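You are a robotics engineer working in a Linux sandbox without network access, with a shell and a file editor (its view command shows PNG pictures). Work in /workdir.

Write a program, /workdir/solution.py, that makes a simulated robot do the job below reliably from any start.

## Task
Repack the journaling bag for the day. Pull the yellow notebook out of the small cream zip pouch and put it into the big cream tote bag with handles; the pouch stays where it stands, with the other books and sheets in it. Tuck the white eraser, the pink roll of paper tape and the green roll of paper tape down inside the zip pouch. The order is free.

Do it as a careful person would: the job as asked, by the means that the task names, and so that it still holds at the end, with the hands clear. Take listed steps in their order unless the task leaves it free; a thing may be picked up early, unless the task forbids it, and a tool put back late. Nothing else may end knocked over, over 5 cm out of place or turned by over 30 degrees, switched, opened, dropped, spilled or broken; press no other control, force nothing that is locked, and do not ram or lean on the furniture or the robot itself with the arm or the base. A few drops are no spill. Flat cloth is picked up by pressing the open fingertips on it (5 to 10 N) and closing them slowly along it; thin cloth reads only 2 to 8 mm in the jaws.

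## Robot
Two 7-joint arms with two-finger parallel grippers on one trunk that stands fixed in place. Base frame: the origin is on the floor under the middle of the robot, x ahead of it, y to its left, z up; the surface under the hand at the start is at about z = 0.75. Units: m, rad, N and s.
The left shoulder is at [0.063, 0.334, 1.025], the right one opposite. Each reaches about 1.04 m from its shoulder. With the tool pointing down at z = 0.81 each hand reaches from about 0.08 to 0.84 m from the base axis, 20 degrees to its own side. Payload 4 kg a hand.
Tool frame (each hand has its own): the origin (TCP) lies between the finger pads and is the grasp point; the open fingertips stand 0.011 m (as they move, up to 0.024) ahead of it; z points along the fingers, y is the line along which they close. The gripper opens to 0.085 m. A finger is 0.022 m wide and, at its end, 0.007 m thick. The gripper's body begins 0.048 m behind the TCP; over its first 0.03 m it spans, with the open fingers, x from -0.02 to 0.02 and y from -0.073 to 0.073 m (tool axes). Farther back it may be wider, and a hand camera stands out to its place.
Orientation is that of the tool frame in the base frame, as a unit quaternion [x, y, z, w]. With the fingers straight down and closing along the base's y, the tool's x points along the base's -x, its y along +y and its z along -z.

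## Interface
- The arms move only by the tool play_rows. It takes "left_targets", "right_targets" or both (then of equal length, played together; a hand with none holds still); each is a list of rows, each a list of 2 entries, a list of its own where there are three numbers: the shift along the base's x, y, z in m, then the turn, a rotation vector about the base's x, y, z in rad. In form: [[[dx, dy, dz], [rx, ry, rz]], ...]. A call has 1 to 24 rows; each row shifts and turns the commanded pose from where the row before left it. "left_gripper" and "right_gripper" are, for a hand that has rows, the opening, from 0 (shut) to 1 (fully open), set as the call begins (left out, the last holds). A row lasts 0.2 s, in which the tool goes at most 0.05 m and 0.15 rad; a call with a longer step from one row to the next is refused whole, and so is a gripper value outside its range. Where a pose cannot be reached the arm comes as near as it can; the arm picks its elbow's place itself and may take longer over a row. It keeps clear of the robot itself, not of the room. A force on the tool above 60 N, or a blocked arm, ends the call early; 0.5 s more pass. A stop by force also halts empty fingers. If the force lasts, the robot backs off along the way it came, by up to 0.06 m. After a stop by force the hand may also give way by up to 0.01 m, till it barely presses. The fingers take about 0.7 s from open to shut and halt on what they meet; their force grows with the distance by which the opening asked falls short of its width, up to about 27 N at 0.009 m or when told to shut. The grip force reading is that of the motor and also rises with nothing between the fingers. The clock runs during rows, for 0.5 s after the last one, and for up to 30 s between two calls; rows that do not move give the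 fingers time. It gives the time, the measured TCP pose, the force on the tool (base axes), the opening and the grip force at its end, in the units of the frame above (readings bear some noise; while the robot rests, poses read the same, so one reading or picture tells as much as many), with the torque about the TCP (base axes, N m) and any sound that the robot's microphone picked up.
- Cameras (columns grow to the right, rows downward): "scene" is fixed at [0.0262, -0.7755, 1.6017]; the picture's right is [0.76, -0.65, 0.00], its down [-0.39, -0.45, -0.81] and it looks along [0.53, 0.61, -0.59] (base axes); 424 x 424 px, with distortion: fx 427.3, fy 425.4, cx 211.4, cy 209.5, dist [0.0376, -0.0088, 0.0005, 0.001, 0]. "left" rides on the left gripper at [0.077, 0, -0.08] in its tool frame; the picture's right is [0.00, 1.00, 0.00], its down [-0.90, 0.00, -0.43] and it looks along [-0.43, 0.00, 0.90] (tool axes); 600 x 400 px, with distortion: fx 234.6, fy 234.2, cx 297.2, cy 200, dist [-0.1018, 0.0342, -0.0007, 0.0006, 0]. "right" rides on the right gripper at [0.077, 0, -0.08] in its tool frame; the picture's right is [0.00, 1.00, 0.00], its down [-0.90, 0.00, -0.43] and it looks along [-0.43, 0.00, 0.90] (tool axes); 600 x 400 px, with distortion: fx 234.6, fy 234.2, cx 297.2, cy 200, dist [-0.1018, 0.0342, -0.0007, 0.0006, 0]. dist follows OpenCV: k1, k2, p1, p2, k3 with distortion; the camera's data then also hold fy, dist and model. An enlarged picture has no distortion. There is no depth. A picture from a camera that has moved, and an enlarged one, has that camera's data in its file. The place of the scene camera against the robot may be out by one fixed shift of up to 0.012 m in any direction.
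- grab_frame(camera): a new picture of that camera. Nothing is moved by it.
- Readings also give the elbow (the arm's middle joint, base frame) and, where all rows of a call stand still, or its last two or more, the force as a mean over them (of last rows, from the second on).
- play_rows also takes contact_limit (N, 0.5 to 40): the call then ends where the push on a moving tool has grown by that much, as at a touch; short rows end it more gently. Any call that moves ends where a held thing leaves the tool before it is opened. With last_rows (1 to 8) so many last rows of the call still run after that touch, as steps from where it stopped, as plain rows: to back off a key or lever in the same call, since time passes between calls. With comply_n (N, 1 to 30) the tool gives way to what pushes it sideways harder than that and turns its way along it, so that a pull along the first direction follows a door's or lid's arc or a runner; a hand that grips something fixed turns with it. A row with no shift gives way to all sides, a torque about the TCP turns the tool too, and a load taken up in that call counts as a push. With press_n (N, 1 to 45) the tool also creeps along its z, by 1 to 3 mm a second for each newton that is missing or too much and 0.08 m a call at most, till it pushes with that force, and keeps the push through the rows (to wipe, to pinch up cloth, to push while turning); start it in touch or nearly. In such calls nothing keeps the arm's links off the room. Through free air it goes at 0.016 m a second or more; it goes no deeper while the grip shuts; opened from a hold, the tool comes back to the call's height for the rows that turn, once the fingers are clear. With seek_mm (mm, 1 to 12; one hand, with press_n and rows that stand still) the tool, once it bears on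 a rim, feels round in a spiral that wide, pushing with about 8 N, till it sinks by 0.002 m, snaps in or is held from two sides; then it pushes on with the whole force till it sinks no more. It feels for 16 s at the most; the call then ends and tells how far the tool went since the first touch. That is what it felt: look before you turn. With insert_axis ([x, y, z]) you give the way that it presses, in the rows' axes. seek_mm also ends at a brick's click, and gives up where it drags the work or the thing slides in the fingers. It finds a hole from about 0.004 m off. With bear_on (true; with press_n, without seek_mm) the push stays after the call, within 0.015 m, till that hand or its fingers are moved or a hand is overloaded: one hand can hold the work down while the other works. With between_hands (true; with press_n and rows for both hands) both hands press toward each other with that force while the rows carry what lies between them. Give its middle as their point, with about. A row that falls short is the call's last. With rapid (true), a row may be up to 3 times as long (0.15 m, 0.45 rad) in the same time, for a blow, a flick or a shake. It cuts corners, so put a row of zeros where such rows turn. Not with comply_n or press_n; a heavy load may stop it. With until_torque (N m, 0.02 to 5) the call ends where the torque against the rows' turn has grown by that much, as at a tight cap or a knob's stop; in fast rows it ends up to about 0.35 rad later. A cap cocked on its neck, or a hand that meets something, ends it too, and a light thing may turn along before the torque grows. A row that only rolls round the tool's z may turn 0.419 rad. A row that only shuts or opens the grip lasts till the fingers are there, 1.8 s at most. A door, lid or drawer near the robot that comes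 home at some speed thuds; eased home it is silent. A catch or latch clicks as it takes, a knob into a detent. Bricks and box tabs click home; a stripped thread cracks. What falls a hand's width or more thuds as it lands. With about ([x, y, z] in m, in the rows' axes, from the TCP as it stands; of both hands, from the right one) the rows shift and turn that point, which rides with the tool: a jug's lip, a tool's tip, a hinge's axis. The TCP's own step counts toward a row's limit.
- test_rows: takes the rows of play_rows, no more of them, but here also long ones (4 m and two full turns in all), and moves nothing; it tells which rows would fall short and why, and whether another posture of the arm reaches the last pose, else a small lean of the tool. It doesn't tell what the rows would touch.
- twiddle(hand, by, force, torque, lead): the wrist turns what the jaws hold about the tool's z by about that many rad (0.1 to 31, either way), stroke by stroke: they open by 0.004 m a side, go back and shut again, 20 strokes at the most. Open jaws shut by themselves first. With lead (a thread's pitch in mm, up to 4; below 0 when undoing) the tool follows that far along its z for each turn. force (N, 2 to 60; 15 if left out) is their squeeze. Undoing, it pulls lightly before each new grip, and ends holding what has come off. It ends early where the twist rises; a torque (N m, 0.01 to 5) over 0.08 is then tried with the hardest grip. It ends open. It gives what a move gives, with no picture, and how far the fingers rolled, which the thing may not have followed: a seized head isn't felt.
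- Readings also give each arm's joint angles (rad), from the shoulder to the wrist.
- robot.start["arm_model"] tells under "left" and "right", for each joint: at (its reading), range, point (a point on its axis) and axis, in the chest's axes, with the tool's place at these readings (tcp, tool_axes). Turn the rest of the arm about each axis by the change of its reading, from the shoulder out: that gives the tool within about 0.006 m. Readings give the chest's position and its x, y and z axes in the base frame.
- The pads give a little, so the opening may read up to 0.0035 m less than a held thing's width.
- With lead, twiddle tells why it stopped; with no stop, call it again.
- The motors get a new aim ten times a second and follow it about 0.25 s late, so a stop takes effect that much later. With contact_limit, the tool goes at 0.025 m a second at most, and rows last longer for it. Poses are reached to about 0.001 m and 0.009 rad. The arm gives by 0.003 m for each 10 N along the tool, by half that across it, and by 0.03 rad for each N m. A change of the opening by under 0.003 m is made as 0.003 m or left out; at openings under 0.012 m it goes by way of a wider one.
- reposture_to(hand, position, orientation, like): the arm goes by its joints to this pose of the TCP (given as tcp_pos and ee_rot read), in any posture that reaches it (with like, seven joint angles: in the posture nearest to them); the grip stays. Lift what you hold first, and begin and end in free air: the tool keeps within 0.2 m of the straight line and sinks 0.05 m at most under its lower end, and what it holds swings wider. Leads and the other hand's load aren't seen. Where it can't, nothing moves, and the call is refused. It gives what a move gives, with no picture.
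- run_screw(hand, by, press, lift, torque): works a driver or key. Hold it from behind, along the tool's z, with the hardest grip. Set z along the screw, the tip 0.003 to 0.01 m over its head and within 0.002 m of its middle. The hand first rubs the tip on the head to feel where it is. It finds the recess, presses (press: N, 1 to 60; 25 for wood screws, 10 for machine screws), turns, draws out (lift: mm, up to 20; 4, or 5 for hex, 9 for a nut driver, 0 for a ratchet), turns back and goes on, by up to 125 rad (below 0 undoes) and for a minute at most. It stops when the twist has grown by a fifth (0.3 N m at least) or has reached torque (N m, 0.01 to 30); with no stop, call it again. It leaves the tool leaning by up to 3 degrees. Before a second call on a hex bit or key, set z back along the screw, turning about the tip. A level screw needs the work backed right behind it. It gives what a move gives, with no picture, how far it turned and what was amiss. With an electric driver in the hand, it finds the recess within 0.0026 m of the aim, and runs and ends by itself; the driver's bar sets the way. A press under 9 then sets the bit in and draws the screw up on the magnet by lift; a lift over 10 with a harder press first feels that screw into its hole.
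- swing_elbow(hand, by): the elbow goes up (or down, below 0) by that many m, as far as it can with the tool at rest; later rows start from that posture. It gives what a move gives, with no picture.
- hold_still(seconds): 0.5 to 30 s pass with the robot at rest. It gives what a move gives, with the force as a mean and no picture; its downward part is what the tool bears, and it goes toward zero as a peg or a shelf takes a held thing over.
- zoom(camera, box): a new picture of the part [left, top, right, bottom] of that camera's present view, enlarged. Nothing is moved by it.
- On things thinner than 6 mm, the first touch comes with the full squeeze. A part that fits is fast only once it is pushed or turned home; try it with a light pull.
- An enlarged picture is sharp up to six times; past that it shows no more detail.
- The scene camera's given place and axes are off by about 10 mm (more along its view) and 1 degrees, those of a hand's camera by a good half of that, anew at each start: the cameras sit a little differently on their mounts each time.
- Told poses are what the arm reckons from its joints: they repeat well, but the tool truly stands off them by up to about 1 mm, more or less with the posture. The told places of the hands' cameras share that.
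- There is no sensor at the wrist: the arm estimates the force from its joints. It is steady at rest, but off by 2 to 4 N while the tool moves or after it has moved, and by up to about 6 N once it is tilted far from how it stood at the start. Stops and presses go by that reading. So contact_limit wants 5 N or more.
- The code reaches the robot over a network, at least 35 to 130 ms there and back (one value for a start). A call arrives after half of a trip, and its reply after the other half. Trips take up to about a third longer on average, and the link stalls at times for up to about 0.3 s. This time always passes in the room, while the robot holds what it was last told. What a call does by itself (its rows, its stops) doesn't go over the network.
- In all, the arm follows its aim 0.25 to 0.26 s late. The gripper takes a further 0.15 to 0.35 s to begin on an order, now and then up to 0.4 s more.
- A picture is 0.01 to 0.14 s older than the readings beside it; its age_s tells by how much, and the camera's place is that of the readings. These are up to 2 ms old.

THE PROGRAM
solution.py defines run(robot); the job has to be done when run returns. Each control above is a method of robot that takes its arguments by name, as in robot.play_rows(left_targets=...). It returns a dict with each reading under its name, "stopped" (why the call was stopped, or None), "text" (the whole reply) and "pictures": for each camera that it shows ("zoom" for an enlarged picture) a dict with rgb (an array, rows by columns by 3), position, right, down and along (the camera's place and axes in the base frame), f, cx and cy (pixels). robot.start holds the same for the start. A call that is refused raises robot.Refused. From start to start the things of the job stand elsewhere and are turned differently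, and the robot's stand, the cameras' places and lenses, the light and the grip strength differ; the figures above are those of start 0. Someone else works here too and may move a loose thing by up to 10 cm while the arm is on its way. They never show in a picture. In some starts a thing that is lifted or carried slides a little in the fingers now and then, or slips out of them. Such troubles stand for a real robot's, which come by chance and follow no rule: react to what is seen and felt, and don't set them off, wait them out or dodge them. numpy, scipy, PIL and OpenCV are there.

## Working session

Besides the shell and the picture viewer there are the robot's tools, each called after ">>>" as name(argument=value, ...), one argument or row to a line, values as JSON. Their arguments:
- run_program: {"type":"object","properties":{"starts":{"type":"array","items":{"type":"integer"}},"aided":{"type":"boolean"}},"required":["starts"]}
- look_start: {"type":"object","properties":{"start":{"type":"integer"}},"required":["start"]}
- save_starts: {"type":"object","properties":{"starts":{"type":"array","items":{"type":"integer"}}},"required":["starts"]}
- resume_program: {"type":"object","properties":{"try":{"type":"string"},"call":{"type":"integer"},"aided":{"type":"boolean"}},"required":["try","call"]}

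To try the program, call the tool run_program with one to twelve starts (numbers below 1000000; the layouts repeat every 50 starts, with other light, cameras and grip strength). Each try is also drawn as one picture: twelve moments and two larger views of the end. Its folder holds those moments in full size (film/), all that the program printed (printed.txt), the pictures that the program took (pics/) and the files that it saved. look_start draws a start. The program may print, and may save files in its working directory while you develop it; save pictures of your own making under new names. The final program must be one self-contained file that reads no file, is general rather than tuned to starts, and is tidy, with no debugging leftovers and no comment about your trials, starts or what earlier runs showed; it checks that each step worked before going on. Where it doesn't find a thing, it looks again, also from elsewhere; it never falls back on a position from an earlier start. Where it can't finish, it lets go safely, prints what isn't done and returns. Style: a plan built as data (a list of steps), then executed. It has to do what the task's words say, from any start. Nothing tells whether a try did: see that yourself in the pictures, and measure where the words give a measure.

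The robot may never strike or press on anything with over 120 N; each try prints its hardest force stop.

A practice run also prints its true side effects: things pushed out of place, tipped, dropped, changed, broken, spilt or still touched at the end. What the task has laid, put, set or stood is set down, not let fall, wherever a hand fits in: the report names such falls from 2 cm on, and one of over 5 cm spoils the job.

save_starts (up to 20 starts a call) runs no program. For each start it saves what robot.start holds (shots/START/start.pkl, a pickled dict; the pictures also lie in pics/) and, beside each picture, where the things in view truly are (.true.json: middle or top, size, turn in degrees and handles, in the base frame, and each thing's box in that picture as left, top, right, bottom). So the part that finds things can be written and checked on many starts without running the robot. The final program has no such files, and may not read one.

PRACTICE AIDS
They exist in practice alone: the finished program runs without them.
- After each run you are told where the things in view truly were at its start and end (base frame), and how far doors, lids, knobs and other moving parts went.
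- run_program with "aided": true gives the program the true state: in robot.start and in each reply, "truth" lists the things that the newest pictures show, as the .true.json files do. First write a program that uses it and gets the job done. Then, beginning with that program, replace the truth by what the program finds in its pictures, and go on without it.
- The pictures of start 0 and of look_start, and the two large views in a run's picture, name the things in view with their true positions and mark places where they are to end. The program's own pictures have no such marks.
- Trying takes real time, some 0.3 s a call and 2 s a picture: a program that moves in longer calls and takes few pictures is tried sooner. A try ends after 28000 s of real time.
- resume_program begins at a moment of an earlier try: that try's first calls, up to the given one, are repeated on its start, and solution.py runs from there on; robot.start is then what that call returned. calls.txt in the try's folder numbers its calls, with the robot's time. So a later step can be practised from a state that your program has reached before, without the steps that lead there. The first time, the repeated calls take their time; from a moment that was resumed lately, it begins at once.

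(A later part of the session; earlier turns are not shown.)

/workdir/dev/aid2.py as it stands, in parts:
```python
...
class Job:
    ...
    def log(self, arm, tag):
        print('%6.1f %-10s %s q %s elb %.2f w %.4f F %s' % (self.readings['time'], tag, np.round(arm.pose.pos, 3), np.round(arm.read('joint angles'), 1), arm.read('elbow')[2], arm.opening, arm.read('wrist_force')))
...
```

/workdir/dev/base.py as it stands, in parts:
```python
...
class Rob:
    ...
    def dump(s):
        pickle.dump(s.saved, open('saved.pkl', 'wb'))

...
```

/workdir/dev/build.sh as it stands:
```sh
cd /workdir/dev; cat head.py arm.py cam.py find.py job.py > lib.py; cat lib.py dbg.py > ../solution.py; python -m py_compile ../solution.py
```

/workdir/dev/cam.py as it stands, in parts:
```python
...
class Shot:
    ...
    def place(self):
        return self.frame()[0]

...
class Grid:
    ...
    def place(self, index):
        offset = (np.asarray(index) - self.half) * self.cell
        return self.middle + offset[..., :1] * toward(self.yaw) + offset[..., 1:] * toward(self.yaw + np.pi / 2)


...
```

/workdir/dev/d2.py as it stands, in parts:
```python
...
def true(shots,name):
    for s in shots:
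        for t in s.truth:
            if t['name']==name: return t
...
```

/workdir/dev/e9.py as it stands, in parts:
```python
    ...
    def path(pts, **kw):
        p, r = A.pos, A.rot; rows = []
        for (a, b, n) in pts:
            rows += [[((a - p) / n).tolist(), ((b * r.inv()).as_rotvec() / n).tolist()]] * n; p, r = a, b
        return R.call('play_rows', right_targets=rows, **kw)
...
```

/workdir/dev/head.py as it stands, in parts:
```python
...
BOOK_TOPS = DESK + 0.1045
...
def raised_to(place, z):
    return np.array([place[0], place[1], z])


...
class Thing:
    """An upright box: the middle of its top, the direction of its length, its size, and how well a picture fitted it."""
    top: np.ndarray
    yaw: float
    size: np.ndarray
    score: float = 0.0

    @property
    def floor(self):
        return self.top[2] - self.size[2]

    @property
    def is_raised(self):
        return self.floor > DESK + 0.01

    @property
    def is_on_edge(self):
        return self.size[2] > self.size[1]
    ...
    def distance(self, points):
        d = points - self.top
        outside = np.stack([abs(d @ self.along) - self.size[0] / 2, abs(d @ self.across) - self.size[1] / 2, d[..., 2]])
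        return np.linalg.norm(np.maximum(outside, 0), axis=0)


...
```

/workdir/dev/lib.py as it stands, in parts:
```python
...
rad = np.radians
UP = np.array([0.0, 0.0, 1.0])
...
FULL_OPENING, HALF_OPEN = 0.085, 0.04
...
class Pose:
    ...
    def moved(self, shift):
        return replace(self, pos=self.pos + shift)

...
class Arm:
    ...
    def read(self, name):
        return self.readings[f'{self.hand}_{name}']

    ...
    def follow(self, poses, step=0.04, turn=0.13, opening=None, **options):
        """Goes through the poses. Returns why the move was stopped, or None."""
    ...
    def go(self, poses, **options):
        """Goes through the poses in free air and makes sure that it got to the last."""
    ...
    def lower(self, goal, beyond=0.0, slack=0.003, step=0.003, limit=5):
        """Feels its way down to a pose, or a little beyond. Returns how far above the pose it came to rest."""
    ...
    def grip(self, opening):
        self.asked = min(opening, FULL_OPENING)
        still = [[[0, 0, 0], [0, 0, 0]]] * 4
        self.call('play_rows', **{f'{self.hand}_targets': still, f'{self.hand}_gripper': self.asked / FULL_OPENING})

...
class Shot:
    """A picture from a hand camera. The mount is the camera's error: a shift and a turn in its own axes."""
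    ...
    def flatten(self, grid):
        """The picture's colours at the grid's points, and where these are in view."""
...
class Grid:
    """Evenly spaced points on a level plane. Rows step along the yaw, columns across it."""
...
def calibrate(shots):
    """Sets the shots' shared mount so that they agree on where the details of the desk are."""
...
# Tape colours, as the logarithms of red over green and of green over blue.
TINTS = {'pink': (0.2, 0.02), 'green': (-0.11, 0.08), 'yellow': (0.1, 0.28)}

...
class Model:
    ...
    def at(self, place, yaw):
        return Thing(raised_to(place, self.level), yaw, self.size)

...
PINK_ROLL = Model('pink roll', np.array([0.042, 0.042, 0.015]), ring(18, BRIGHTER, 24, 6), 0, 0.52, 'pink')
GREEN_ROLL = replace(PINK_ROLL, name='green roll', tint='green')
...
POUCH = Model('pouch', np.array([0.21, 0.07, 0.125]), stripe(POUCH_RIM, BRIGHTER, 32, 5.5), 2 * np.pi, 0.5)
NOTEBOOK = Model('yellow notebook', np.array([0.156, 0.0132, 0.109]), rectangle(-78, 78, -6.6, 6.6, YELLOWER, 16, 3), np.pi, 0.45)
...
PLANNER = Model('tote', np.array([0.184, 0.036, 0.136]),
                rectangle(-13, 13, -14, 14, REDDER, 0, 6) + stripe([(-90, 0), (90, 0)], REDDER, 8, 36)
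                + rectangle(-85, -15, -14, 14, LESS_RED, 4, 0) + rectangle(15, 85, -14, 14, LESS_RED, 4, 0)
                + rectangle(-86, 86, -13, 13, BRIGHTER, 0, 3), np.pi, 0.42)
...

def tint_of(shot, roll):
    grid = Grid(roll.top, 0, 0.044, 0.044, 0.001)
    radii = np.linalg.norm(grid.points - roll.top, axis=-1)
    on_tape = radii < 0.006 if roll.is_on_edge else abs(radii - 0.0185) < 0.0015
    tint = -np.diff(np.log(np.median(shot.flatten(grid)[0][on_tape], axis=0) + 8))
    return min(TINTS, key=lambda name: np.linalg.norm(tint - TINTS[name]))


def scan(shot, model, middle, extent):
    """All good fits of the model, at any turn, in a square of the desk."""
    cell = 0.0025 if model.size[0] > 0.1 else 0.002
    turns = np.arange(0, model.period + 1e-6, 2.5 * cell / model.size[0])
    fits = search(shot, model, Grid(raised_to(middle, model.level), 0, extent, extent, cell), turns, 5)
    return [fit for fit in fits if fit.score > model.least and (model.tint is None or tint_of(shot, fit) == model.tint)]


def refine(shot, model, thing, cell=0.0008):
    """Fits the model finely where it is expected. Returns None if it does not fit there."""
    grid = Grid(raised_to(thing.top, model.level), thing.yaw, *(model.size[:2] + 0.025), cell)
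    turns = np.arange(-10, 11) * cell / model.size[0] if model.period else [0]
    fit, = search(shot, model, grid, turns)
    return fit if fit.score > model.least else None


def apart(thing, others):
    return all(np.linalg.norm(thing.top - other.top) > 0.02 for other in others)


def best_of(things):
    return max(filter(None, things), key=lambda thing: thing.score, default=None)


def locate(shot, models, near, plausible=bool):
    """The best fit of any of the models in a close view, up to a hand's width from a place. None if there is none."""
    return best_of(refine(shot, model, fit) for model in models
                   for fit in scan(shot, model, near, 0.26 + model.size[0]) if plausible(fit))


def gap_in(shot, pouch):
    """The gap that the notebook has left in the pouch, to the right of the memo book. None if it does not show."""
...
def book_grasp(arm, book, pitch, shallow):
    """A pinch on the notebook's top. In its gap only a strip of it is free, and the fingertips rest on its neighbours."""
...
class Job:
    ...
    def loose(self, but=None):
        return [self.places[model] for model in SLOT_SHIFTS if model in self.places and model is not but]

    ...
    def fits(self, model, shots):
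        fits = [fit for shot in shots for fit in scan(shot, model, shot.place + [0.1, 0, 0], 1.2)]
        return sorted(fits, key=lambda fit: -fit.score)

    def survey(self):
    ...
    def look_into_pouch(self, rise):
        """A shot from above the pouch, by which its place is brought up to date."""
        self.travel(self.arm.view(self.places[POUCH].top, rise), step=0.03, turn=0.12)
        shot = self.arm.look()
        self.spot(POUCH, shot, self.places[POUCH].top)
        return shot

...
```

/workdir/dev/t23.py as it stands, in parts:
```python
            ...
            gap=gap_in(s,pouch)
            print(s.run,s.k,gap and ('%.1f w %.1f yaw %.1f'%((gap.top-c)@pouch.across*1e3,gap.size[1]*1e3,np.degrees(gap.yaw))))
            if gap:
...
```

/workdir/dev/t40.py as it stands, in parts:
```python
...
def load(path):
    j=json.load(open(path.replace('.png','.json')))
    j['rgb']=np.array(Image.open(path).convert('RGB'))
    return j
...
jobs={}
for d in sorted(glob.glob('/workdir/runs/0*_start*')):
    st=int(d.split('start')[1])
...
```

```bash
cd /workdir/dev; cat ../runs/064_start402/printed.txt; python - <<'E'
import pickle,collections
res=pickle.load(open('tints.pkl','rb'))
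print(collections.Counter((r[0],r[1].split('_')[-1][:-4]) for r in res if r[4].max()>=248))
E
sed -n 30,110p ../runs/064_start403/calls.txt | cut -c1-170; ls ../runs/064_start403/pics/*.png | head -40
```

```text
tuck the pink roll into the pouch: the pink roll is nowhere to be seen
NOT DONE: tuck the pink roll into the pouch
tuck the green roll into the pouch: the green roll is nowhere to be seen
NOT DONE: tuck the green roll into the pouch
Counter({(402, 'left'): 7, (251, 'left'): 4, (332, 'left'): 3, (323, 'right'): 2, (329, 'left'): 2, (348, 'left'): 2, (202, 'left'): 1, (202, 'right'): 1, (251, 'right'): 1, (257, 'right'): 1, (280, 'right'): 1, (281, 'left'): 1, (281, 'right'): 1, (305, 'left'): 1, (336, 'right'): 1, (339, 'left'): 1, (403, 'left'): 1, (414, 'left'): 1, (430, 'left'): 1})
30 91.2 s play_rows
31 92.3 s hold_still
32 92.4 s grab_frame
33 94.9 s play_rows
34 96.0 s hold_still
35 96.1 s grab_frame
36 97.4 s play_rows
37 98.2 s play_rows
38 99.1 s play_rows
39 101.1 s play_rows
40 102.9 s play_rows
41 104.3 s play_rows
42 105.9 s play_rows
43 107.9 s play_rows
44 109.3 s play_rows
45 111.2 s play_rows
46 112.6 s play_rows
47 114.4 s play_rows
48 115.8 s play_rows
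49 117.4 s play_rows
50 118.4 s play_rows
51 121.4 s reposture_to
52 123.6 s play_rows
53 129.1 s play_rows
54 130.5 s play_rows
55 131.6 s hold_still
56 131.7 s grab_frame
57 135.4 s play_rows
58 136.5 s hold_still
59 136.6 s grab_frame
60 139.0 s play_rows
61 140.1 s hold_still
62 140.3 s grab_frame
63 142.0 s play_rows
64 143.1 s hold_still
65 143.2 s grab_frame
66 145.7 s play_rows
67 146.8 s hold_still
68 146.9 s grab_frame
69 149.6 s play_rows
70 150.8 s hold_still
71 150.9 s grab_frame
72 153.5 s play_rows
73 154.6 s hold_still
74 154.7 s grab_frame
75 156.0 s test_rows
76 160.4 s play_rows
77 161.6 s hold_still
78 161.7 s grab_frame
79 163.2 s play_rows
80 164.6 s play_rows
81 166.5 s play_rows
82 171.5 s play_rows
83 172.6 s hold_still
84 172.7 s grab_frame
85 174.9 s play_rows
86 176.5 s play_rows
87 177.9 s play_rows
88 183.4 s play_rows
89 186.0 s play_rows
90 187.6 s play_rows
91 190.4 s play_rows
92 194.5 s reposture_to
93 197.2 s play_rows
94 201.4 s play_rows
95 202.5 s hold_still
96 202.7 s grab_frame
97 203.1 s test_rows
98 207.2 s play_rows
99 208.3 s hold_still
100 208.4 s grab_frame
101 210.0 s play_rows
102 211.4 s play_rows
103 213.4 s play_rows
104 218.7 s play_rows
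105 219.8 s hold_still
106 219.9 s grab_frame
107 222.1 s play_rows
108 223.9 s play_rows
109 225.3 s play_rows
110 231.0 s play_rows
../runs/064_start403/pics/000_left.png
../runs/064_start403/pics/000_right.png
../runs/064_start403/pics/000_scene.png
../runs/064_start403/pics/004_left.png
../runs/064_start403/pics/008_left.png
../runs/064_start403/pics/011_left.png
../runs/064_start403/pics/017_right.png
../runs/064_start403/pics/021_right.png
../runs/064_start403/pics/024_right.png
../runs/064_start403/pics/034_right.png
../runs/064_start403/pics/038_right.png
../runs/064_start403/pics/042_right.png
../runs/064_start403/pics/045_right.png
../runs/064_start403/pics/072_right.png
../runs/064_start403/pics/075_right.png
../runs/064_start403/pics/079_right.png
../runs/064_start403/pics/082_right.png
../runs/064_start403/pics/086_right.png
../runs/064_start403/pics/089_right.png
../runs/064_start403/pics/093_right.png
../runs/064_start403/pics/097_right.png
../runs/064_start403/pics/105_right.png
../runs/064_start403/pics/119_right.png
../runs/064_start403/pics/124_right.png
../runs/064_start403/pics/131_right.png
../runs/064_start403/pics/149_right.png
../runs/064_start403/pics/156_right.png
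../runs/064_start403/pics/175_right.png
../runs/064_start403/pics/182_right.png
../runs/064_start403/pics/201_right.png
../runs/064_start403/pics/207_right.png
../runs/064_start403/pics/229_right.png
../runs/064_start403/pics/237_right.png
../runs/064_start403/pics/256_right.png
../runs/064_start403/pics/263_right.png
../runs/064_start403/pics/282_left.png
../runs/064_start403/pics/288_right.png
../runs/064_start403/pics/296_right.png
../runs/064_start403/pics/313_left.png
../runs/064_start403/pics/321_right.png
```

```bash
cd /workdir/dev; cat > ed.py <<'E'
class Ed:
    def __init__(self, path): self.path = path; self.s = open(path).read()
    def sub(self, a, b, count=1):
        assert self.s.count(a) >= 1, a
        self.s = self.s.replace(a, b, count)
    def between(self, a, b, new):
        i = self.s.index(a); j = self.s.index(b, i)
        self.s = self.s[:i] + new + self.s[j:]
    def save(self): open(self.path, 'w').write(self.s)
E
cat > e10a.py <<'E'
from ed import Ed
e = Ed('head.py')
e.sub('''    """An upright box: the middle of its top, the direction of its length, its size, and how well a picture fitted it."""''',
      '''    """An upright box: the middle of its top, the direction of its length, its size, and how it looked in a picture."""''')
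e.sub('''    score: float = 0.0

    @property
    def floor''', '''    score: float = 0.0
    tint: str = None

    @property
    def floor''')
e.s = e.s.rstrip('\n') + '\n\n\n'
e.save()
e = Ed('find.py')
e.sub("TINTS = {'pink': (0.2, 0.02), 'green': (-0.11, 0.08), 'yellow': (0.1, 0.28)}", "TINTS = {'pink': (0.19, 0.02), 'green': (-0.07, 0.1), 'yellow': (0.12, 0.28)}")
e.between('def tint_of(', 'def scan(', '''def tint_of(shot, roll):
    """The colour of a roll's tape. None if the picture is burnt out there."""
    grid = Grid(roll.top, 0, 0.044, 0.044, 0.001)
    radii = np.linalg.norm(grid.points - roll.top, axis=-1)
    on_tape = radii < 0.006 if roll.is_on_edge else abs(radii - 0.0185) < 0.0015
    colour = np.median(shot.flatten(grid)[0][on_tape], axis=0)
    tint = -np.diff(np.log(colour + 8))
    return min(TINTS, key=lambda name: np.linalg.norm(tint - TINTS[name])) if colour.max() < 246 else None


''')
e.sub('''    return [fit for fit in fits if fit.score > model.least and (model.tint is None or tint_of(shot, fit) == model.tint)]
''', '''    return [replace(fit, tint=model.tint and tint_of(shot, fit)) for fit in fits if fit.score > model.least]
''')
e.sub('''def best_of(things):''', '''def of_kind(model, fits):
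    """The fits in the model's colour, the best first, and after them those whose colour no picture shows."""
    tinted = [fit for fit in fits if fit.tint]
    kept = [fit for fit in fits if fit.tint == model.tint or (fit.tint is None and apart(fit, tinted))]
    return sorted(kept, key=lambda fit: (fit.tint != model.tint, -fit.score))


def best_of(things):''')
e.sub('''                   for fit in scan(shot, model, near, 0.26 + model.size[0]) if plausible(fit))''',
      '''                   for fit in of_kind(model, scan(shot, model, near, 0.26 + model.size[0])) if plausible(fit))''')
e.save()
e = Ed('job.py')
e.sub('''        fits = [fit for shot in shots for fit in scan(shot, model, shot.place + [0.1, 0, 0], 1.2)]
        return sorted(fits, key=lambda fit: -fit.score)
''', '''        fits = of_kind(model, [fit for shot in shots for fit in scan(shot, model, shot.place + [0.1, 0, 0], 1.2)])
        return [fit for fit in fits if apart(fit, self.loose(model))]
''')
e.save()
E
python e10a.py; sh build.sh; cat > t42.py <<'E'
import sys, json, glob, numpy as np, pickle
from PIL import Image
from lib import *
def load(path):
    j=json.load(open(path.replace('.png','.json')))
    j['rgb']=np.array(Image.open(path).convert('RGB'))
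    return j
for st in sys.argv[1:]:
    d=sorted(glob.glob(f'/workdir/runs/0*_start{st}'))
    d=[x for x in d if len([f for f in glob.glob(x+'/pics/*.png') if 'scene' not in f])>=8 and glob.glob(x+'/pics/000_left.png')][0]
    fs=[f for f in sorted(glob.glob(d+'/pics/*.png')) if 'scene' not in f and 'zoom' not in f][:8]
    for hands in (('left','right'),('left',),('right',)):
        job=Job.__new__(Job); job.places={}; job.lookalikes={}
        shots=[Shot(load(f),np.zeros(6)) for f in fs if any(h in f for h in hands)]
        out=[]
        for m in (PINK_ROLL,GREEN_ROLL):
            fits=job.fits(m,shots)
            if fits: job.places[m]=fits[0]
            out.append((m.name,fits and (fits[0].top[:2].round(2).tolist(),fits[0].tint),[f.top[:2].round(2).tolist() for f in fits if fits[0].distance(f.top)>0.12]))
        print(st,hands,out)
E
python t42.py 402 251 332 202 281
```

```text
402 ('left', 'right') [('pink roll', ([0.79, 0.11], 'pink'), []), ('green roll', ([0.47, 0.17], 'green'), [])]
402 ('left',) [('pink roll', ([0.79, 0.11], None), [[0.47, 0.17], [0.47, 0.17], [0.46, 0.17]]), ('green roll', ([0.47, 0.17], None), [])]
402 ('right',) [('pink roll', ([0.79, 0.11], 'pink'), []), ('green roll', ([0.47, 0.17], 'green'), [])]
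251 ('left', 'right') [('pink roll', ([0.61, 0.18], 'pink'), []), ('green roll', ([0.57, 0.31], 'green'), [])]
251 ('left',) [('pink roll', ([0.62, 0.19], None), []), ('green roll', ([0.57, 0.31], 'green'), [[0.6, 0.17]])]
251 ('right',) [('pink roll', ([0.61, 0.18], 'pink'), []), ('green roll', ([0.56, 0.3], 'green'), [])]
332 ('left', 'right') [('pink roll', ([0.7, -0.07], 'pink'), []), ('green roll', ([0.48, 0.22], 'green'), [])]
332 ('left',) [('pink roll', ([0.7, -0.07], 'pink'), []), ('green roll', ([0.48, 0.22], 'green'), [])]
332 ('right',) [('pink roll', ([0.69, -0.05], 'pink'), []), ('green roll', ([0.49, 0.22], 'green'), [])]
202 ('left', 'right') [('pink roll', ([0.79, 0.12], 'pink'), []), ('green roll', ([0.46, 0.17], 'green'), [])]
202 ('left',) [('pink roll', ([0.79, 0.12], 'pink'), []), ('green roll', ([0.46, 0.17], 'green'), [])]
202 ('right',) [('pink roll', ([0.79, 0.11], 'pink'), []), ('green roll', ([0.47, 0.16], 'green'), [])]
281 ('left', 'right') [('pink roll', ([0.33, 0.52], 'pink'), []), ('green roll', ([0.44, 0.3], 'green'), [[0.31, 0.49], [0.33, 0.49]])]
281 ('left',) [('pink roll', ([0.33, 0.52], 'pink'), []), ('green roll', ([0.44, 0.3], 'green'), [[0.31, 0.49]])]
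281 ('right',) [('pink roll', ([0.33, 0.49], None), []), ('green roll', ([0.46, 0.31], 'green'), [])]
```

```bash
cd /workdir/dev; R=../runs/064_start403/pics; python grid.py ../v/a.png 2 900 $R/038_right.png $R/079_right.png $R/119_right.png $R/149_right.png; cat grid.py; cat y2.py
```

```text
import sys,cv2,numpy as np
def grid(ims,cols,w=None):
    if w: ims=[cv2.resize(i,(w,int(i.shape[0]*w/i.shape[1])),interpolation=cv2.INTER_AREA if w<i.shape[1] else cv2.INTER_CUBIC) for i in ims]
    H=max(i.shape[0] for i in ims); W=max(i.shape[1] for i in ims)
    rows=(len(ims)+cols-1)//cols
    o=np.zeros((rows*H,cols*W,3),np.uint8)
    for k,i in enumerate(ims):
        o[k//cols*H:k//cols*H+i.shape[0],k%cols*W:k%cols*W+i.shape[1]]=i
    return o
if __name__=='__main__':
    out,cols,w=sys.argv[1],int(sys.argv[2]),int(sys.argv[3])
    ims=[]
    for f in sys.argv[4:]:
        i=cv2.imread(f); cv2.putText(i,'/'.join(f.split('/')[-2:])[-28:],(3,14),0,0.45,(0,255,255),1); ims.append(i)
    cv2.imwrite(out,grid(ims,cols,w or None))

def run(robot):
    arm = Arm(robot, 'right', dict(robot.start))
    def st(tag):
        r = robot.grab_frame(camera='right')
        out = ''
        for t in r.get('truth', []) or []:
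            if t['name'] in ('yellow notebook','grey notebook', 'white memo book'):
                out += f" | {t['name'][:5]} {t['tilt']} {t['foot_top_z']} {(arm.pose.local(np.array(t['centre']))*1000).round(1)}"
        print(f"{tag:14s}", arm.pose.pos.round(4), arm.opening, arm.read('wrist_force'), arm.read('grasp_force'), out)
    st('start')
    p = arm.pose
    def test(tag):
        st(tag + ' grip')
        q = arm.pose
        arm.follow([q.moved(UP*0.012)], step=0.004); st(tag + ' up')
        robot.zoom(camera='right', box=[240,200,360,400])
        arm.follow([q.moved(UP*0.001)], step=0.004)
        arm.grip(0.022)
        arm.go([p.moved(UP*0.003)]); st(tag + ' back')
    # a: hover 1 mm
    arm.follow([p.moved(UP*0.0012)]); arm.grip(0.0097); test('a')
    # b: narrow first, then touch
    arm.follow([p.moved(UP*0.0015)]); arm.grip(0.0155); arm.lower(p, 0.001, 0.002, step=0.002); st('b down'); arm.grip(0.0097); test('b')
    # c: narrow, touch, ease up
    arm.follow([p.moved(UP*0.0015)]); arm.grip(0.0155); arm.lower(p, 0.001, 0.002, step=0.002); arm.follow([arm.pose.moved(UP*0.0006)]); st('c down'); arm.grip(0.0097); test('c')
    # d: hover, full force
    arm.follow([p.moved(UP*0.0012)]); arm.grip(0.0); test('d')
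```

View /workdir/v/a.png

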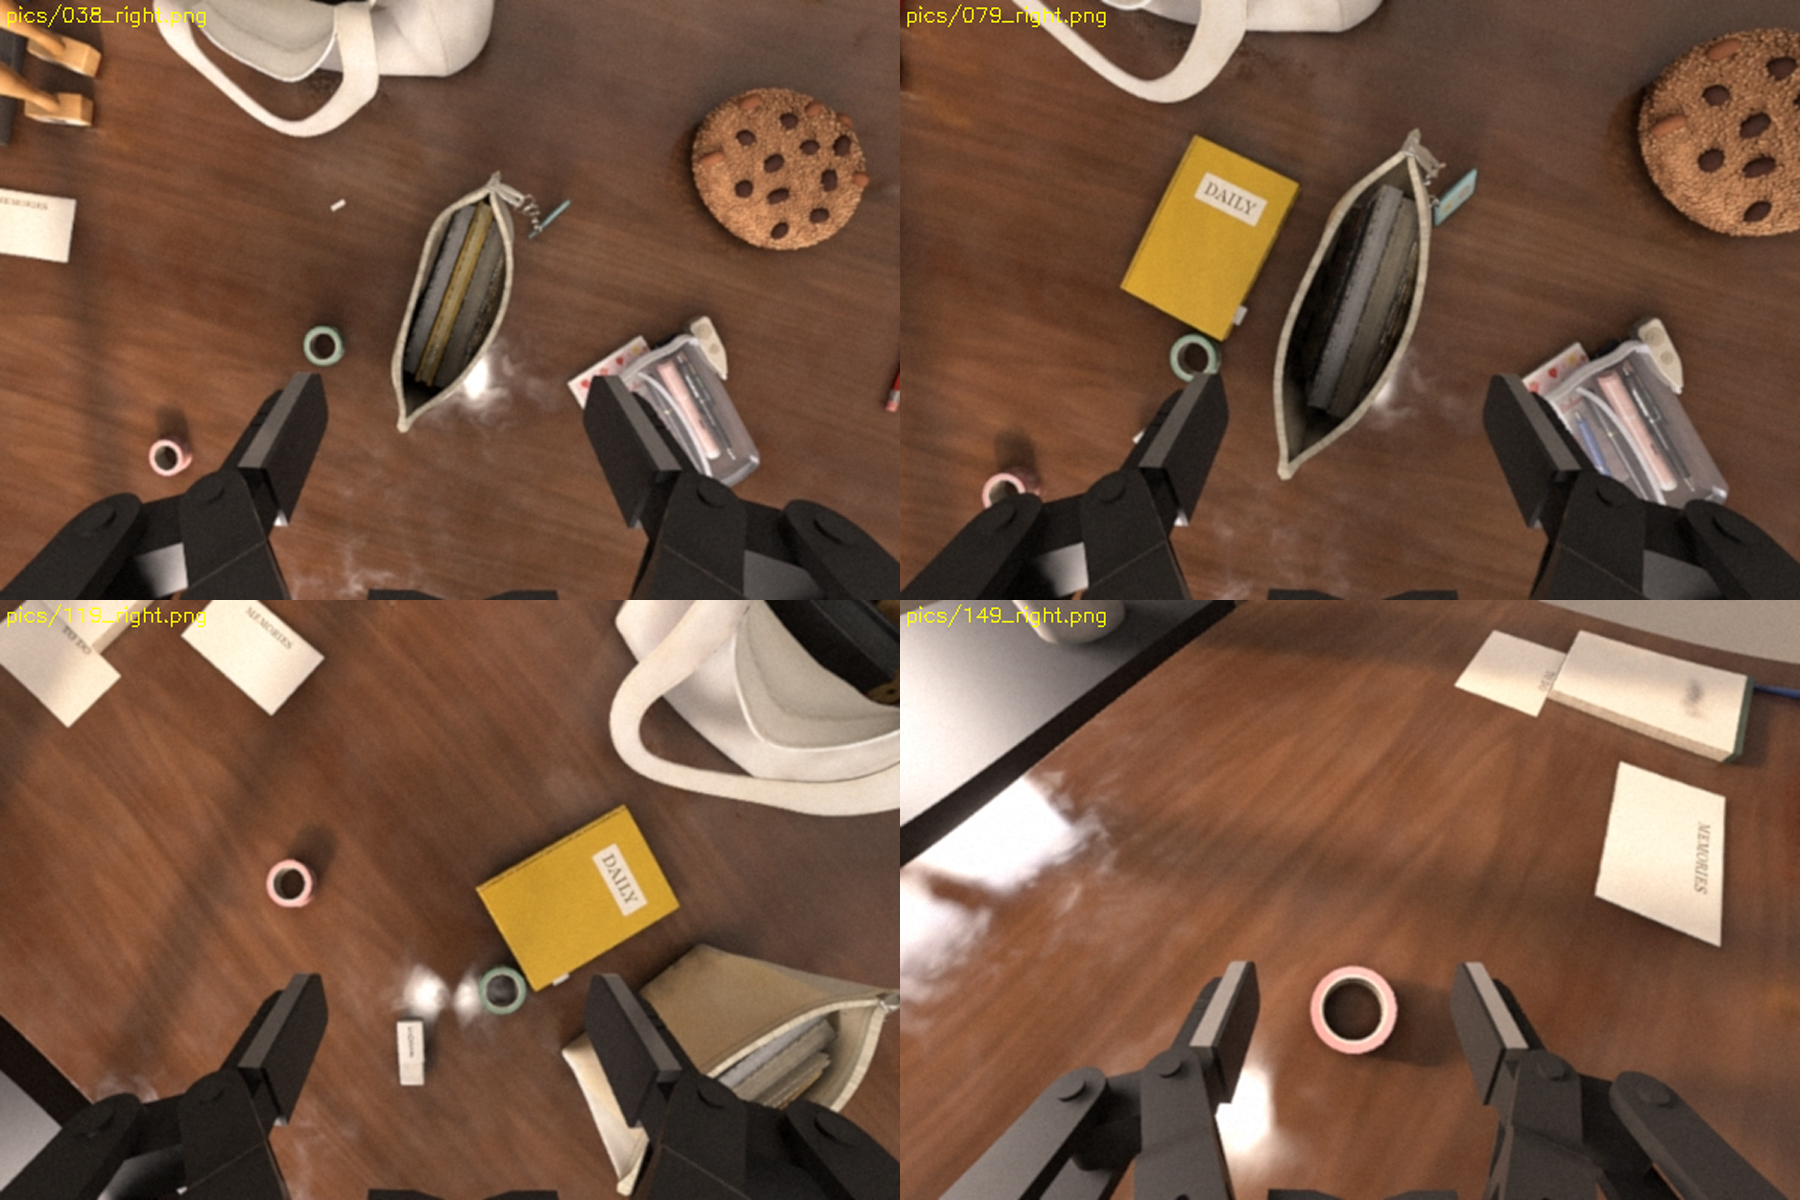

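```bash
cd /workdir/dev; cat > t43.py <<'E'
import sys, json, glob, numpy as np, pickle, cv2
from PIL import Image
from lib import *
from grid import grid as mk
def load(path):
    j=json.load(open(path.replace('.png','.json')))
    j['rgb']=np.array(Image.open(path).convert('RGB'))
    return j
def mounts(run):
    fs=[f for f in sorted(glob.glob(run+'/pics/*.png')) if 'scene' not in f and 'zoom' not in f][:8]
    out={}
    for h in ('left','right'):
        m=np.zeros(6); calibrate([Shot(load(f),m) for f in fs if h in f]); out[h]=m
    return out
if __name__=='__main__':
    res={}
    for run in sorted(glob.glob('/workdir/runs/064_*')):
        M=mounts(run); res[run]=M
        print(run, {k:v.round(5).tolist() for k,v in M.items()})
    pickle.dump(res,open('mounts064.pkl','wb'))
E
python t43.py; python - <<'E'
import json,glob
for f in glob.glob('/workdir/shots/3/pics/*.true.json'):
    for t in json.load(open(f))['things']:
        if abs(t['centre'][0]-0.671)<0.06 and t['centre'][2]>0.78: print(f[-18:],{k:v for k,v in t.items() if k!='box'})
E
```

```text
/workdir/runs/064_start400 {'left': [0.00868, 0.00643, -0.00284, -0.0017, -0.00125, -0.002], 'right': [-0.00187, 0.00212, -0.00381, -0.00074, 0.00751, -0.00845]}
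/workdir/runs/064_start402 {'left': [-0.00275, -0.00375, 0.00862, -0.00329, 0.00194, -0.00131], 'right': [0.00058, -0.00087, 0.00357, 0.00106, -0.00595, -0.00507]}
/workdir/runs/064_start403 {'left': [-0.00131, 0.00497, -0.00299, -0.0035, -0.00593, 0.01177], 'right': [-0.00206, -0.00053, 0.00418, -0.00576, -0.00717, -0.00391]}
/workdir/runs/064_start405 {'left': [-0.00622, 0.00269, -0.00544, 0.00255, 0.00095, 0.01357], 'right': [0.0006, -0.00094, -0.00057, -0.0106, -0.00899, -0.00278]}
/workdir/runs/064_start406 {'left': [0.00328, 0.00392, -0.00462, -0.00348, 0.00119, 0.00092], 'right': [-0.00048, -0.00272, 0.0061, 0.01199, -0.00771, -0.00252]}
/workdir/runs/064_start409 {'left': [0.00138, 0.00589, -0.0117, -0.0082, 0.0096, 0.00062], 'right': [0.00188, -0.00245, 0.01219, -0.00232, -0.00218, -0.0035]}
/workdir/runs/064_start410 {'left': [-0.00612, 0.00168, 0.0075, 0.00683, 0.00251, -0.0003], 'right': [0.00741, -0.00047, 0.00662, -0.00417, -0.00279, 0.00526]}
/workdir/runs/064_start414 {'left': [-0.00124, 0.00504, 0.00583, 0.00046, 0.00884, 0.00673], 'right': [0.00335, 0.0032, -0.02149, -0.0009, 0.00069, -0.00861]}
/workdir/runs/064_start418 {'left': [0.0019, 0.00314, -0.01285, -0.00607, -0.00213, 0.00558], 'right': [0.00128, 0.00164, 0.00319, 0.00636, -0.0079, 0.00678]}
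/workdir/runs/064_start421 {'left': [0.00097, -0.00166, 0.00449, 0.00275, 0.00489, 0.00284], 'right': [0.00764, -0.00232, -0.00715, -0.00686, 0.00314, 0.00584]}
/workdir/runs/064_start427 {'left': [-0.00018, 0.00267, 0.00311, 0.00271, 0.0133, -0.00243], 'right': [0.00356, -0.01196, 0.00029, 0.0035, 0.00898, 0.0063]}
/workdir/runs/064_start430 {'left': [0.00097, 0.00157, 0.0097, -0.00212, 0.00908, -0.00767], 'right': [0.00156, 0.00532, 0.01066, -0.00031, 0.00766, -0.00316]}
00_scene.true.json {'name': 'yellow notebook', 'centre': [0.677, -0.206, 0.808], 'size': [0.114, 0.156, 0.01], 'yaw': 82.0, 'tilt': 90, 'foot_top_z': [0.751, 0.865]}
00_scene.true.json {'name': 'canvas zip pouch', 'centre': [0.671, -0.205, 0.808], 'corners': [[0.759, -0.185, 0.75], [0.592, -0.163, 0.75], [0.583, -0.226, 0.751], [0.751, -0.249, 0.75]], 'top_z': 0.878}
00_right.true.json {'name': 'yellow notebook', 'centre': [0.677, -0.206, 0.808], 'size': [0.114, 0.156, 0.01], 'yaw': 82.0, 'tilt': 90, 'foot_top_z': [0.751, 0.865]}
00_right.true.json {'name': 'canvas zip pouch', 'centre': [0.671, -0.205, 0.808], 'corners': [[0.759, -0.185, 0.75], [0.592, -0.163, 0.75], [0.583, -0.226, 0.751], [0.751, -0.249, 0.75]], 'top_z': 0.878}
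000_left.true.json {'name': 'yellow notebook', 'centre': [0.677, -0.206, 0.808], 'size': [0.114, 0.156, 0.01], 'yaw': 82.0, 'tilt': 90, 'foot_top_z': [0.751, 0.865]}
000_left.true.json {'name': 'canvas zip pouch', 'centre': [0.671, -0.205, 0.808], 'corners': [[0.759, -0.185, 0.75], [0.592, -0.163, 0.75], [0.583, -0.226, 0.751], [0.751, -0.249, 0.75]], 'top_z': 0.878}
```

```bash
cd /workdir/dev; cat > t44.py <<'E'
from t43 import *
M=pickle.load(open('mounts064.pkl','rb'))
ims=[]
for run in sorted(M):
    fs=[f for f in sorted(glob.glob(run+'/pics/*.png')) if 'scene' not in f and 'zoom' not in f]
    sh=[Shot(load(f),M[run]['left' if 'left' in f else 'right']) for f in fs[:45]]
    pouch=best_of([fit for s in sh[:8] for fit in scan(s,POUCH,s.place+[0.1,0,0],1.2)])
    n=0
    for f,s in zip(fs[12:],sh[12:]):
        if np.linalg.norm((s.place-pouch.top)[:2])<0.03 and abs(s.place[2]-1.075)<0.006:
            p=locate(s,[POUCH],pouch.top) or pouch
            g=Grid(raised_to(p.top,BOOK_TOPS),p.yaw,0.2,0.09,0.0004)
            im=s.flatten(g)[0][::-1,::-1,::-1]
            im=np.clip((im/255)**0.6*255,0,255).astype(np.uint8).copy()
            gp=gap_in(s,p)
            cv2.putText(im,run[-3:]+' '+f.split('/')[-1][:3],(3,14),0,0.5,(0,255,255),1)
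            if gp:
                c=(gp.top-p.top)@p.across
                for o in (c-gp.size[1]/2,c+gp.size[1]/2):
                    x=int(g.half[1]-o/g.cell); cv2.line(im,(x,230),(x,270),(0,0,255),1)
                cv2.putText(im,'%.1f w %.1f'%(c*1e3,gp.size[1]*1e3),(3,30),0,0.5,(0,255,255),1)
            ims.append(im); n+=1
            if n>=1+('403' in run): break
cv2.imwrite('/workdir/v/a.png',mk(ims,7))
E
python t44.py
```

```text
(no output)
```

View /workdir/v/a.png

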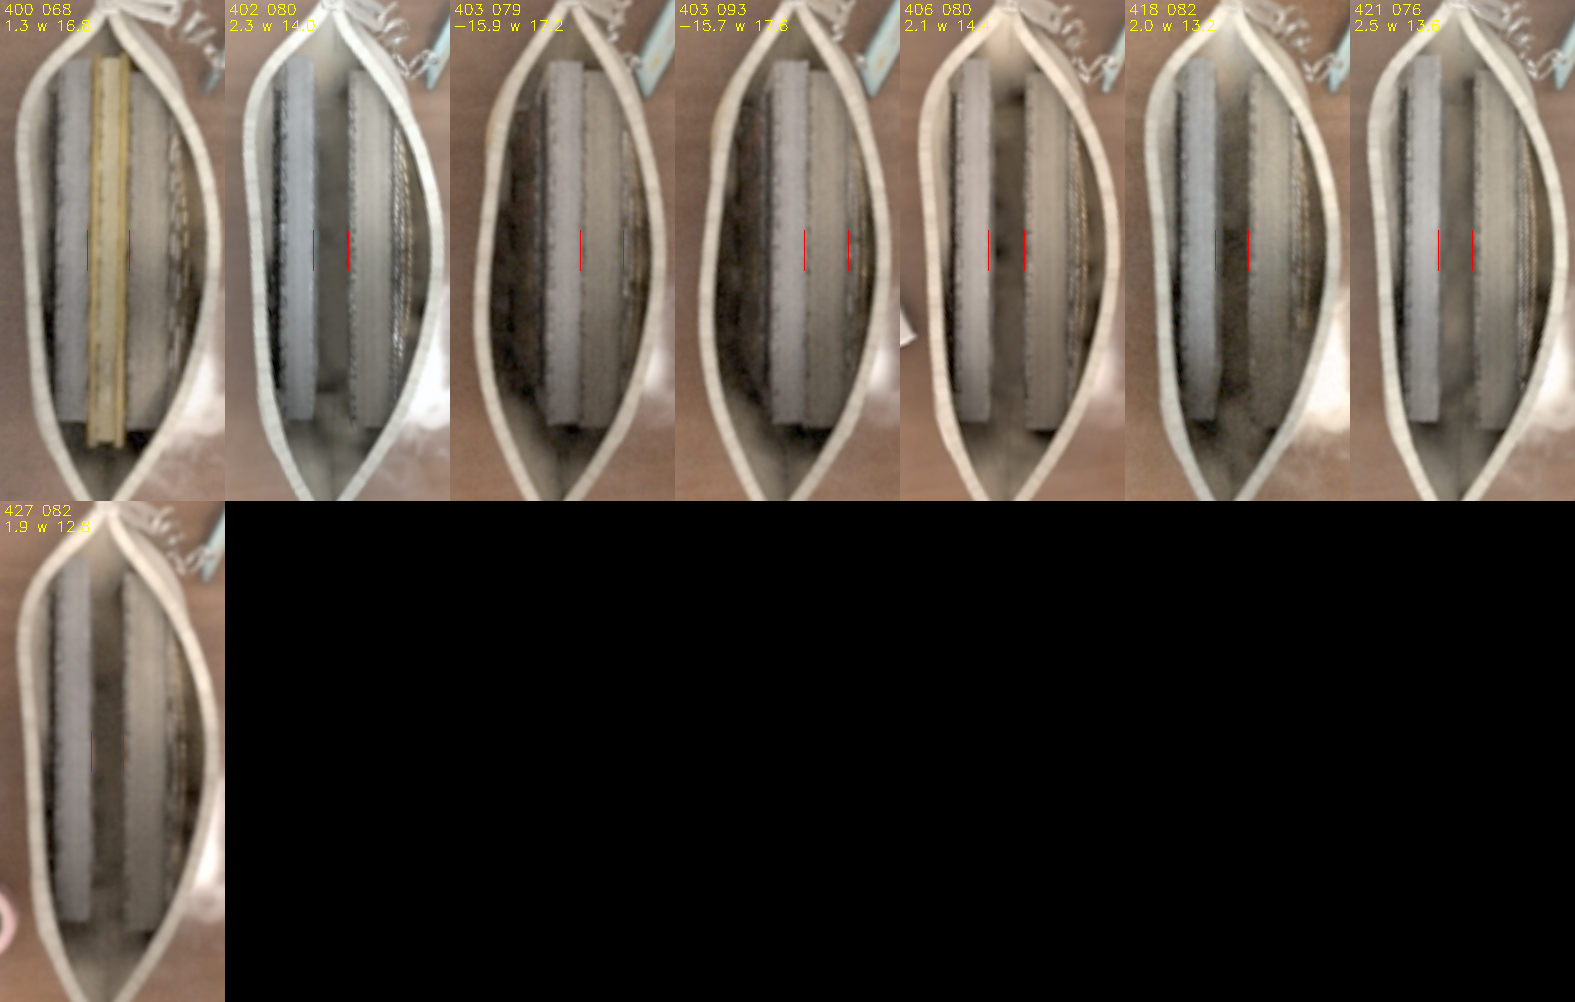

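```bash
cd /workdir; for d in runs/05[5-9]* runs/06[0-4]*; do grep -H "between the books\|gap" $d/printed.txt | cut -c1-140; done | sort | uniq -c | head -30; cd dev; cat > y3.py <<'E'


def run(robot):
    job = Job(robot)
    job.arm = arm = job.arms[1]
    arm.mount[:] = [-0.00206, -0.00053, 0.00418, -0.00576, -0.00717, -0.00391]
    job.lookalikes[POUCH] = []
    job.places[POUCH] = POUCH.at([0.671, -0.205], rad(-7.6))
    job.places[PLANNER] = PLANNER.at([0.98, -0.2], rad(90))
    def see(tag):
        shot = job.look_into_pouch(0.2); pouch = job.places[POUCH]
        gap = gap_in(shot, pouch)
        print(tag, pouch.top.round(4), round(np.degrees(pouch.yaw), 1), round(pouch.score, 2), gap and ((gap.top - pouch.top) @ pouch.across * 1e3, gap.size[1] * 1e3))
        for t in arm.readings.get('truth') or []:
            if t['name'] in ('canvas zip pouch', 'grey notebook', 'white memo book'): print('   ', {k: v for k, v in t.items() if k != 'box'})
        return gap, pouch
    def st(tag):
        print(tag, arm.pose.pos.round(4), arm.opening, arm.read('wrist_force'))
        robot.grab_frame(camera='right')
    for k in range(2):
        gap, pouch = see('before')
        seam = gap.top + gap.across * gap.size[1] / 2
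        pose = book_grasp(arm, NOTEBOOK.at(seam, gap.yaw), 0, True).pose
        shift = gap.across * (0.002 - (seam - pouch.top) @ gap.across)
        arm.go([pose.moved(UP * 0.05)], opening=0.006)
        arm.go([pose.moved(UP * 0.01)], step=0.01); st('over')
        print('h', arm.lower(pose, 0.003, step=0.002)); st('down')
        arm.follow([arm.pose.moved(shift)], step=0.002, press_n=4); st('shifted')
        arm.follow([arm.pose] * 5, opening=0.023, press_n=4); st('opened')
        arm.follow([arm.pose.moved(UP * 0.04)], step=0.006); st('up')
        arm.grip(FULL_OPENING)
    see('after')
E
cat lib.py y3.py > ../solution.py
```

```text
      4 runs/062_start316/printed.txt:tuck the eraser into the pouch: the gap between the books does not show
      6 runs/062_start316/printed.txt:tuck the green roll into the pouch: the gap between the books does not show
      5 runs/062_start316/printed.txt:tuck the pink roll into the pouch: the gap between the books does not show
      1 runs/062_start341/printed.txt:tuck the eraser into the pouch: it does not stand upright between the books
      5 runs/064_start403/printed.txt:tuck the eraser into the pouch: it does not go in between the books
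      6 runs/064_start403/printed.txt:tuck the green roll into the pouch: it does not go in between the books
      5 runs/064_start403/printed.txt:tuck the pink roll into the pouch: it does not go in between the books
      1 runs/064_start403/printed.txt:tuck the pink roll into the pouch: it sticks between the books
      1 runs/064_start418/printed.txt:tuck the eraser into the pouch: it does not stand upright between the books
```

>>> resume_program(
  try="064_start403",
  call=74,
  aided=true,
)

```text
start 403: the program ran to its end; ended at 194 s after 33 calls; force stops 0; side effects: yellow notebook was dropped, not set down; yellow notebook was let fall 15 cm into its place; picture: runs/072_start403/film.png
truly, at the start (base frame, m): yellow notebook middle [0.677, -0.206, 0.808], turned 82.0 degrees; canvas tote bag middle [0.968, -0.026, 0.834]; eraser middle [0.492, -0.061, 0.756], turned -132.0 degrees; canvas zip pouch middle [0.671, -0.205, 0.808]; washi tape roll middle [0.421, 0.082, 0.757], turned 20.0 degrees; washi tape roll middle [0.592, -0.076, 0.757], turned -156.0 degrees
truly, at the end (base frame, m): yellow notebook middle [0.702, -0.069, 0.755], turned -105.0 degrees; canvas tote bag middle [0.968, -0.026, 0.834]; eraser middle [0.492, -0.061, 0.756], turned -132.0 degrees; canvas zip pouch middle [0.671, -0.205, 0.808]; washi tape roll middle [0.421, 0.082, 0.757], turned 20.0 degrees; washi tape roll middle [0.592, -0.076, 0.757], turned -156.0 degrees; pouch zip slider middle [0.766, -0.218, 0.873], turned 171.0 degrees; zip pull middle [0.763, -0.229, 0.867], turned to 25.0 degrees (shut 0.0, open 25.0); sticker sheet middle [0.663, -0.23, 0.807], its own corners [[0.605, -0.224, 0.751], [0.72, -0.239, 0.751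], [0.72, -0.235, 0.862], [0.606, -0.22, 0.862]], 10% lying open; kraft card middle [0.666, -0.232, 0.807], its own corners [[0.622, -0.228, 0.751], [0.711, -0.239, 0.751], [0.711, -0.235, 0.863], [0.622, -0.224, 0.863]], 12% lying open; sticker sheet middle [0.663, -0.228, 0.805], its own corners [[0.602, -0.222, 0.751], [0.723, -0.237, 0.751], [0.724, -0.235, 0.859], [0.603, -0.219, 0.859]], 10% lying open; grey notebook cover middle [0.672, -0.212, 0.803], turned to 0.0 degrees (shut 0.0, open 180.0); grey notebook middle [0.671, -0.22, 0.802], turned 83.0 degrees; white memo book middle [0.678, -0.195, 0.803], turned -87.0 degrees; white memo book cover middle [0.679, -0.189, 0.804], turned to -0.0 degrees (shut 0.0, open 180.0); key ring middle [0.762, -0.237, 0.852], turned to -9.3 degrees (shut 0.0, open 120.0)
truly, parts that move: zip pull turns from 0 (shut) to 25 (open) degrees: -5.7 at the start, -5.7 to 25 on the way, 25 at the end; yellow notebook cover turns from 0 (shut) to 180 (open) degrees: 0 at the start, -0.1 to 0 on the way, -0 at the end; pink sticker book cover turns from 0 (shut) to 180 (open) degrees: -0 at the start, -0 to -0 on the way, -0 at the end; lobster clasp turns from 0 (shut) to 110 (open) degrees: -1.8 at the start, -22.9 to -1.8 on the way, -7 at the end; white memo book cover turns from 0 (shut) to 180 (open) degrees: -0 at the start, -0 to 0.1 on the way, -0 at the end; acrylic charm turns from 0 (shut) to 120 (open) degrees: -5.9 at the start, -86.5 to -5.9 on the way, -83.9 at the end; flowered planner strap turns from 0 (shut) to 90 (open) degrees: -0 at the start, -0 to -0 on the way, -0 at the end; flowered planner cover turns from 0 (shut) to 180 (open) degrees: 0 at the start, 0 to 0 on the way, 0 at the end
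before [ 0.671 -0.205  0.875] -7.6 0.0 (np.float64(-15.019491915682341), np.float64(17.2))
    {'name': 'canvas zip pouch', 'centre': [0.671, -0.205, 0.808], 'corners': [[0.759, -0.185, 0.75], [0.592, -0.163, 0.751], [0.583, -0.226, 0.75], [0.751, -0.249, 0.75]], 'top_z': 0.878}
    {'name': 'grey notebook', 'centre': [0.67, -0.22, 0.802], 'size': [0.103, 0.144, 0.015], 'yaw': 89.0, 'tilt': 90, 'foot_top_z': [0.751, 0.854]}
    {'name': 'white memo book', 'centre': [0.676, -0.198, 0.803], 'size': [0.104, 0.146, 0.011], 'yaw': -97.0, 'tilt': 81, 'foot_top_z': [0.751, 0.855]}
over [ 0.67   -0.2117  0.8884] 0.0056 [0.2, 1.2, -0.9]
h 0.00039999999999995595
down [ 0.671  -0.2116  0.8789] 0.0056 [1.2, -0.2, 2.3]
shifted [ 0.6737 -0.2025  0.8813] 0.0056 [1.7, -0.2, 1.4]
opened [ 0.6711 -0.2031  0.8786] 0.0236 [-0.9, 0.7, 0.7]
up [ 0.6716 -0.2031  0.9187] 0.0236 [0.0, -0.8, -1.5]
before [ 0.6694 -0.2044  0.875 ] 350.0 0.68 (np.float64(1.2325607779654064), np.float64(14.400000000000004))
    {'name': 'canvas zip pouch', 'centre': [0.671, -0.205, 0.808], 'corners': [[0.759, -0.185, 0.75], [0.592, -0.163, 0.75], [0.583, -0.226, 0.751], [0.751, -0.249, 0.75]], 'top_z': 0.878}
    {'name': 'grey notebook', 'centre': [0.67, -0.22, 0.802], 'size': [0.103, 0.144, 0.015], 'yaw': 83.0, 'tilt': 90, 'foot_top_z': [0.751, 0.854]}
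    {'name': 'white memo book', 'centre': [0.676, -0.189, 0.803], 'size': [0.104, 0.146, 0.011], 'yaw': -102.0, 'tilt': 90, 'foot_top_z': [0.751, 0.855]}
over [ 0.6712 -0.1967  0.8883] 0.0064 [-0.3, 0.5, 0.5]
h 0.0005999999999999339
down [ 0.6716 -0.1958  0.8791] 0.0064 [-0.5, 0.9, 0.9]
shifted [ 0.6714 -0.2022  0.8824] 0.0064 [1.4, 0.1, 5.1]
opened [ 0.6698 -0.2019  0.8785] 0.0236 [-2.3, 1.1, 3.1]
up [ 0.6699 -0.2023  0.9171] 0.0232 [-1.3, 0.3, -1.7]
after [ 0.6694 -0.2044  0.875 ] 350.0 0.68 (np.float64(-1.2733117700445178), np.float64(9.600000000000001))
    {'name': 'canvas zip pouch', 'centre': [0.671, -0.205, 0.808], 'corners': [[0.759, -0.185, 0.75], [0.592, -0.163, 0.751], [0.583, -0.226, 0.75], [0.751, -0.249, 0.75]], 'top_z': 0.878}
    {'name': 'grey notebook', 'centre': [0.671, -0.22, 0.802], 'size': [0.103, 0.144, 0.015], 'yaw': 83.0, 'tilt': 90, 'foot_top_z': [0.751, 0.854]}
    {'name': 'white memo book', 'centre': [0.678, -0.195, 0.803], 'size': [0.104, 0.146, 0.011], 'yaw': -87.0, 'tilt': 90, 'foot_top_z': [0.751, 0.855]}
```

```bash
cd /workdir/dev; cat > t45.py <<'E'
from t43 import *
import os
from multiprocessing import Pool
cv2.setNumThreads(1)
def feat(s,p):
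    gp=gap_in(s,p)
    if not gp: return None
    g=Grid(gp.top,gp.yaw,0.11,0.05,0.0004)
    prof=np.median(s.flatten(g)[0].mean(-1),axis=0); off=(np.arange(len(prof))-g.half[1])*g.cell
    w=gp.size[1]
    mid=prof[abs(off)<w/2-0.002].mean(); right=prof[(off<-w/2-0.002)&(off>-w/2-0.01)].mean(); left=prof[(off>w/2+0.002)&(off<w/2+0.01)].mean()
    return 'c %.1f w %.1f mid/right %.2f mid/left %.2f'%((gp.top-p.top)@p.across*1e3,w*1e3,mid/right,mid/left)
def one(run):
    try:
        fs=[f for f in sorted(glob.glob(run+'/pics/*.png')) if 'scene' not in f and 'zoom' not in f]
        if not fs[0].endswith('000_left.png') or len(fs)<20: return ''
        M=mounts(run)
        sh=[Shot(load(f),M['left' if 'left' in f else 'right']) for f in fs[:32]]
        pouch=best_of([fit for s in sh[1:8:2] for fit in scan(s,POUCH,s.place+[0.1,0,0],1.2)])
        for f,s in list(zip(fs,sh))[14:]:
            if np.linalg.norm((s.place-pouch.top)[:2])<0.06 and abs(s.place[2]-1.075)<0.006:
                p=locate(s,[POUCH],pouch.top) or pouch
                if refine(s,NOTEBOOK,p,0.0005): continue
                return f'{run[-12:]} {f[-13:]} {feat(s,p)}'
    except Exception as e: return run+repr(e)
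    return run[-12:]+' none'
runs=[r for r in sorted(glob.glob('/workdir/runs/0*_start*')) if 50<=int(r.split('/')[-1][:3])<=64]
with Pool(2) as p:
    for r in p.imap(one,runs):
        if r: print(r,flush=True)
E
timeout 560 python t45.py
```

```text
/workdir/runs/050_start337IndexError('list index out of range')
062_start316 149_right.png None
062_start329 none
062_start337 none
062_start340 082_right.png c 2.4 w 14.4 mid/right 0.36 mid/left 0.28
062_start341 none
062_start342 /078_left.png c 2.4 w 14.4 mid/right 0.52 mid/left 0.45
062_start345 none
062_start348 none
062_start349 none
062_start353 none
062_start361 081_right.png c 2.0 w 13.6 mid/right 0.27 mid/left 0.15
062_start362 081_right.png c 2.0 w 14.4 mid/right 0.37 mid/left 0.30
064_start400 108_right.png c 2.1 w 13.6 mid/right 0.46 mid/left 0.39
064_start402 080_right.png c 2.3 w 14.0 mid/right 0.37 mid/left 0.30
064_start403 079_right.png c -15.9 w 17.2 mid/right 1.47 mid/left 0.72
064_start405 none
064_start406 080_right.png c 2.1 w 14.4 mid/right 0.31 mid/left 0.24
064_start409 none
064_start410 none
064_start414 none
064_start418 082_right.png c 2.0 w 13.2 mid/right 0.24 mid/left 0.19
064_start421 /076_left.png c 2.4 w 13.6 mid/right 0.47 mid/left 0.37
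064_start427 082_right.png c 1.9 w 12.8 mid/right 0.32 mid/left 0.26
064_start430 none
```

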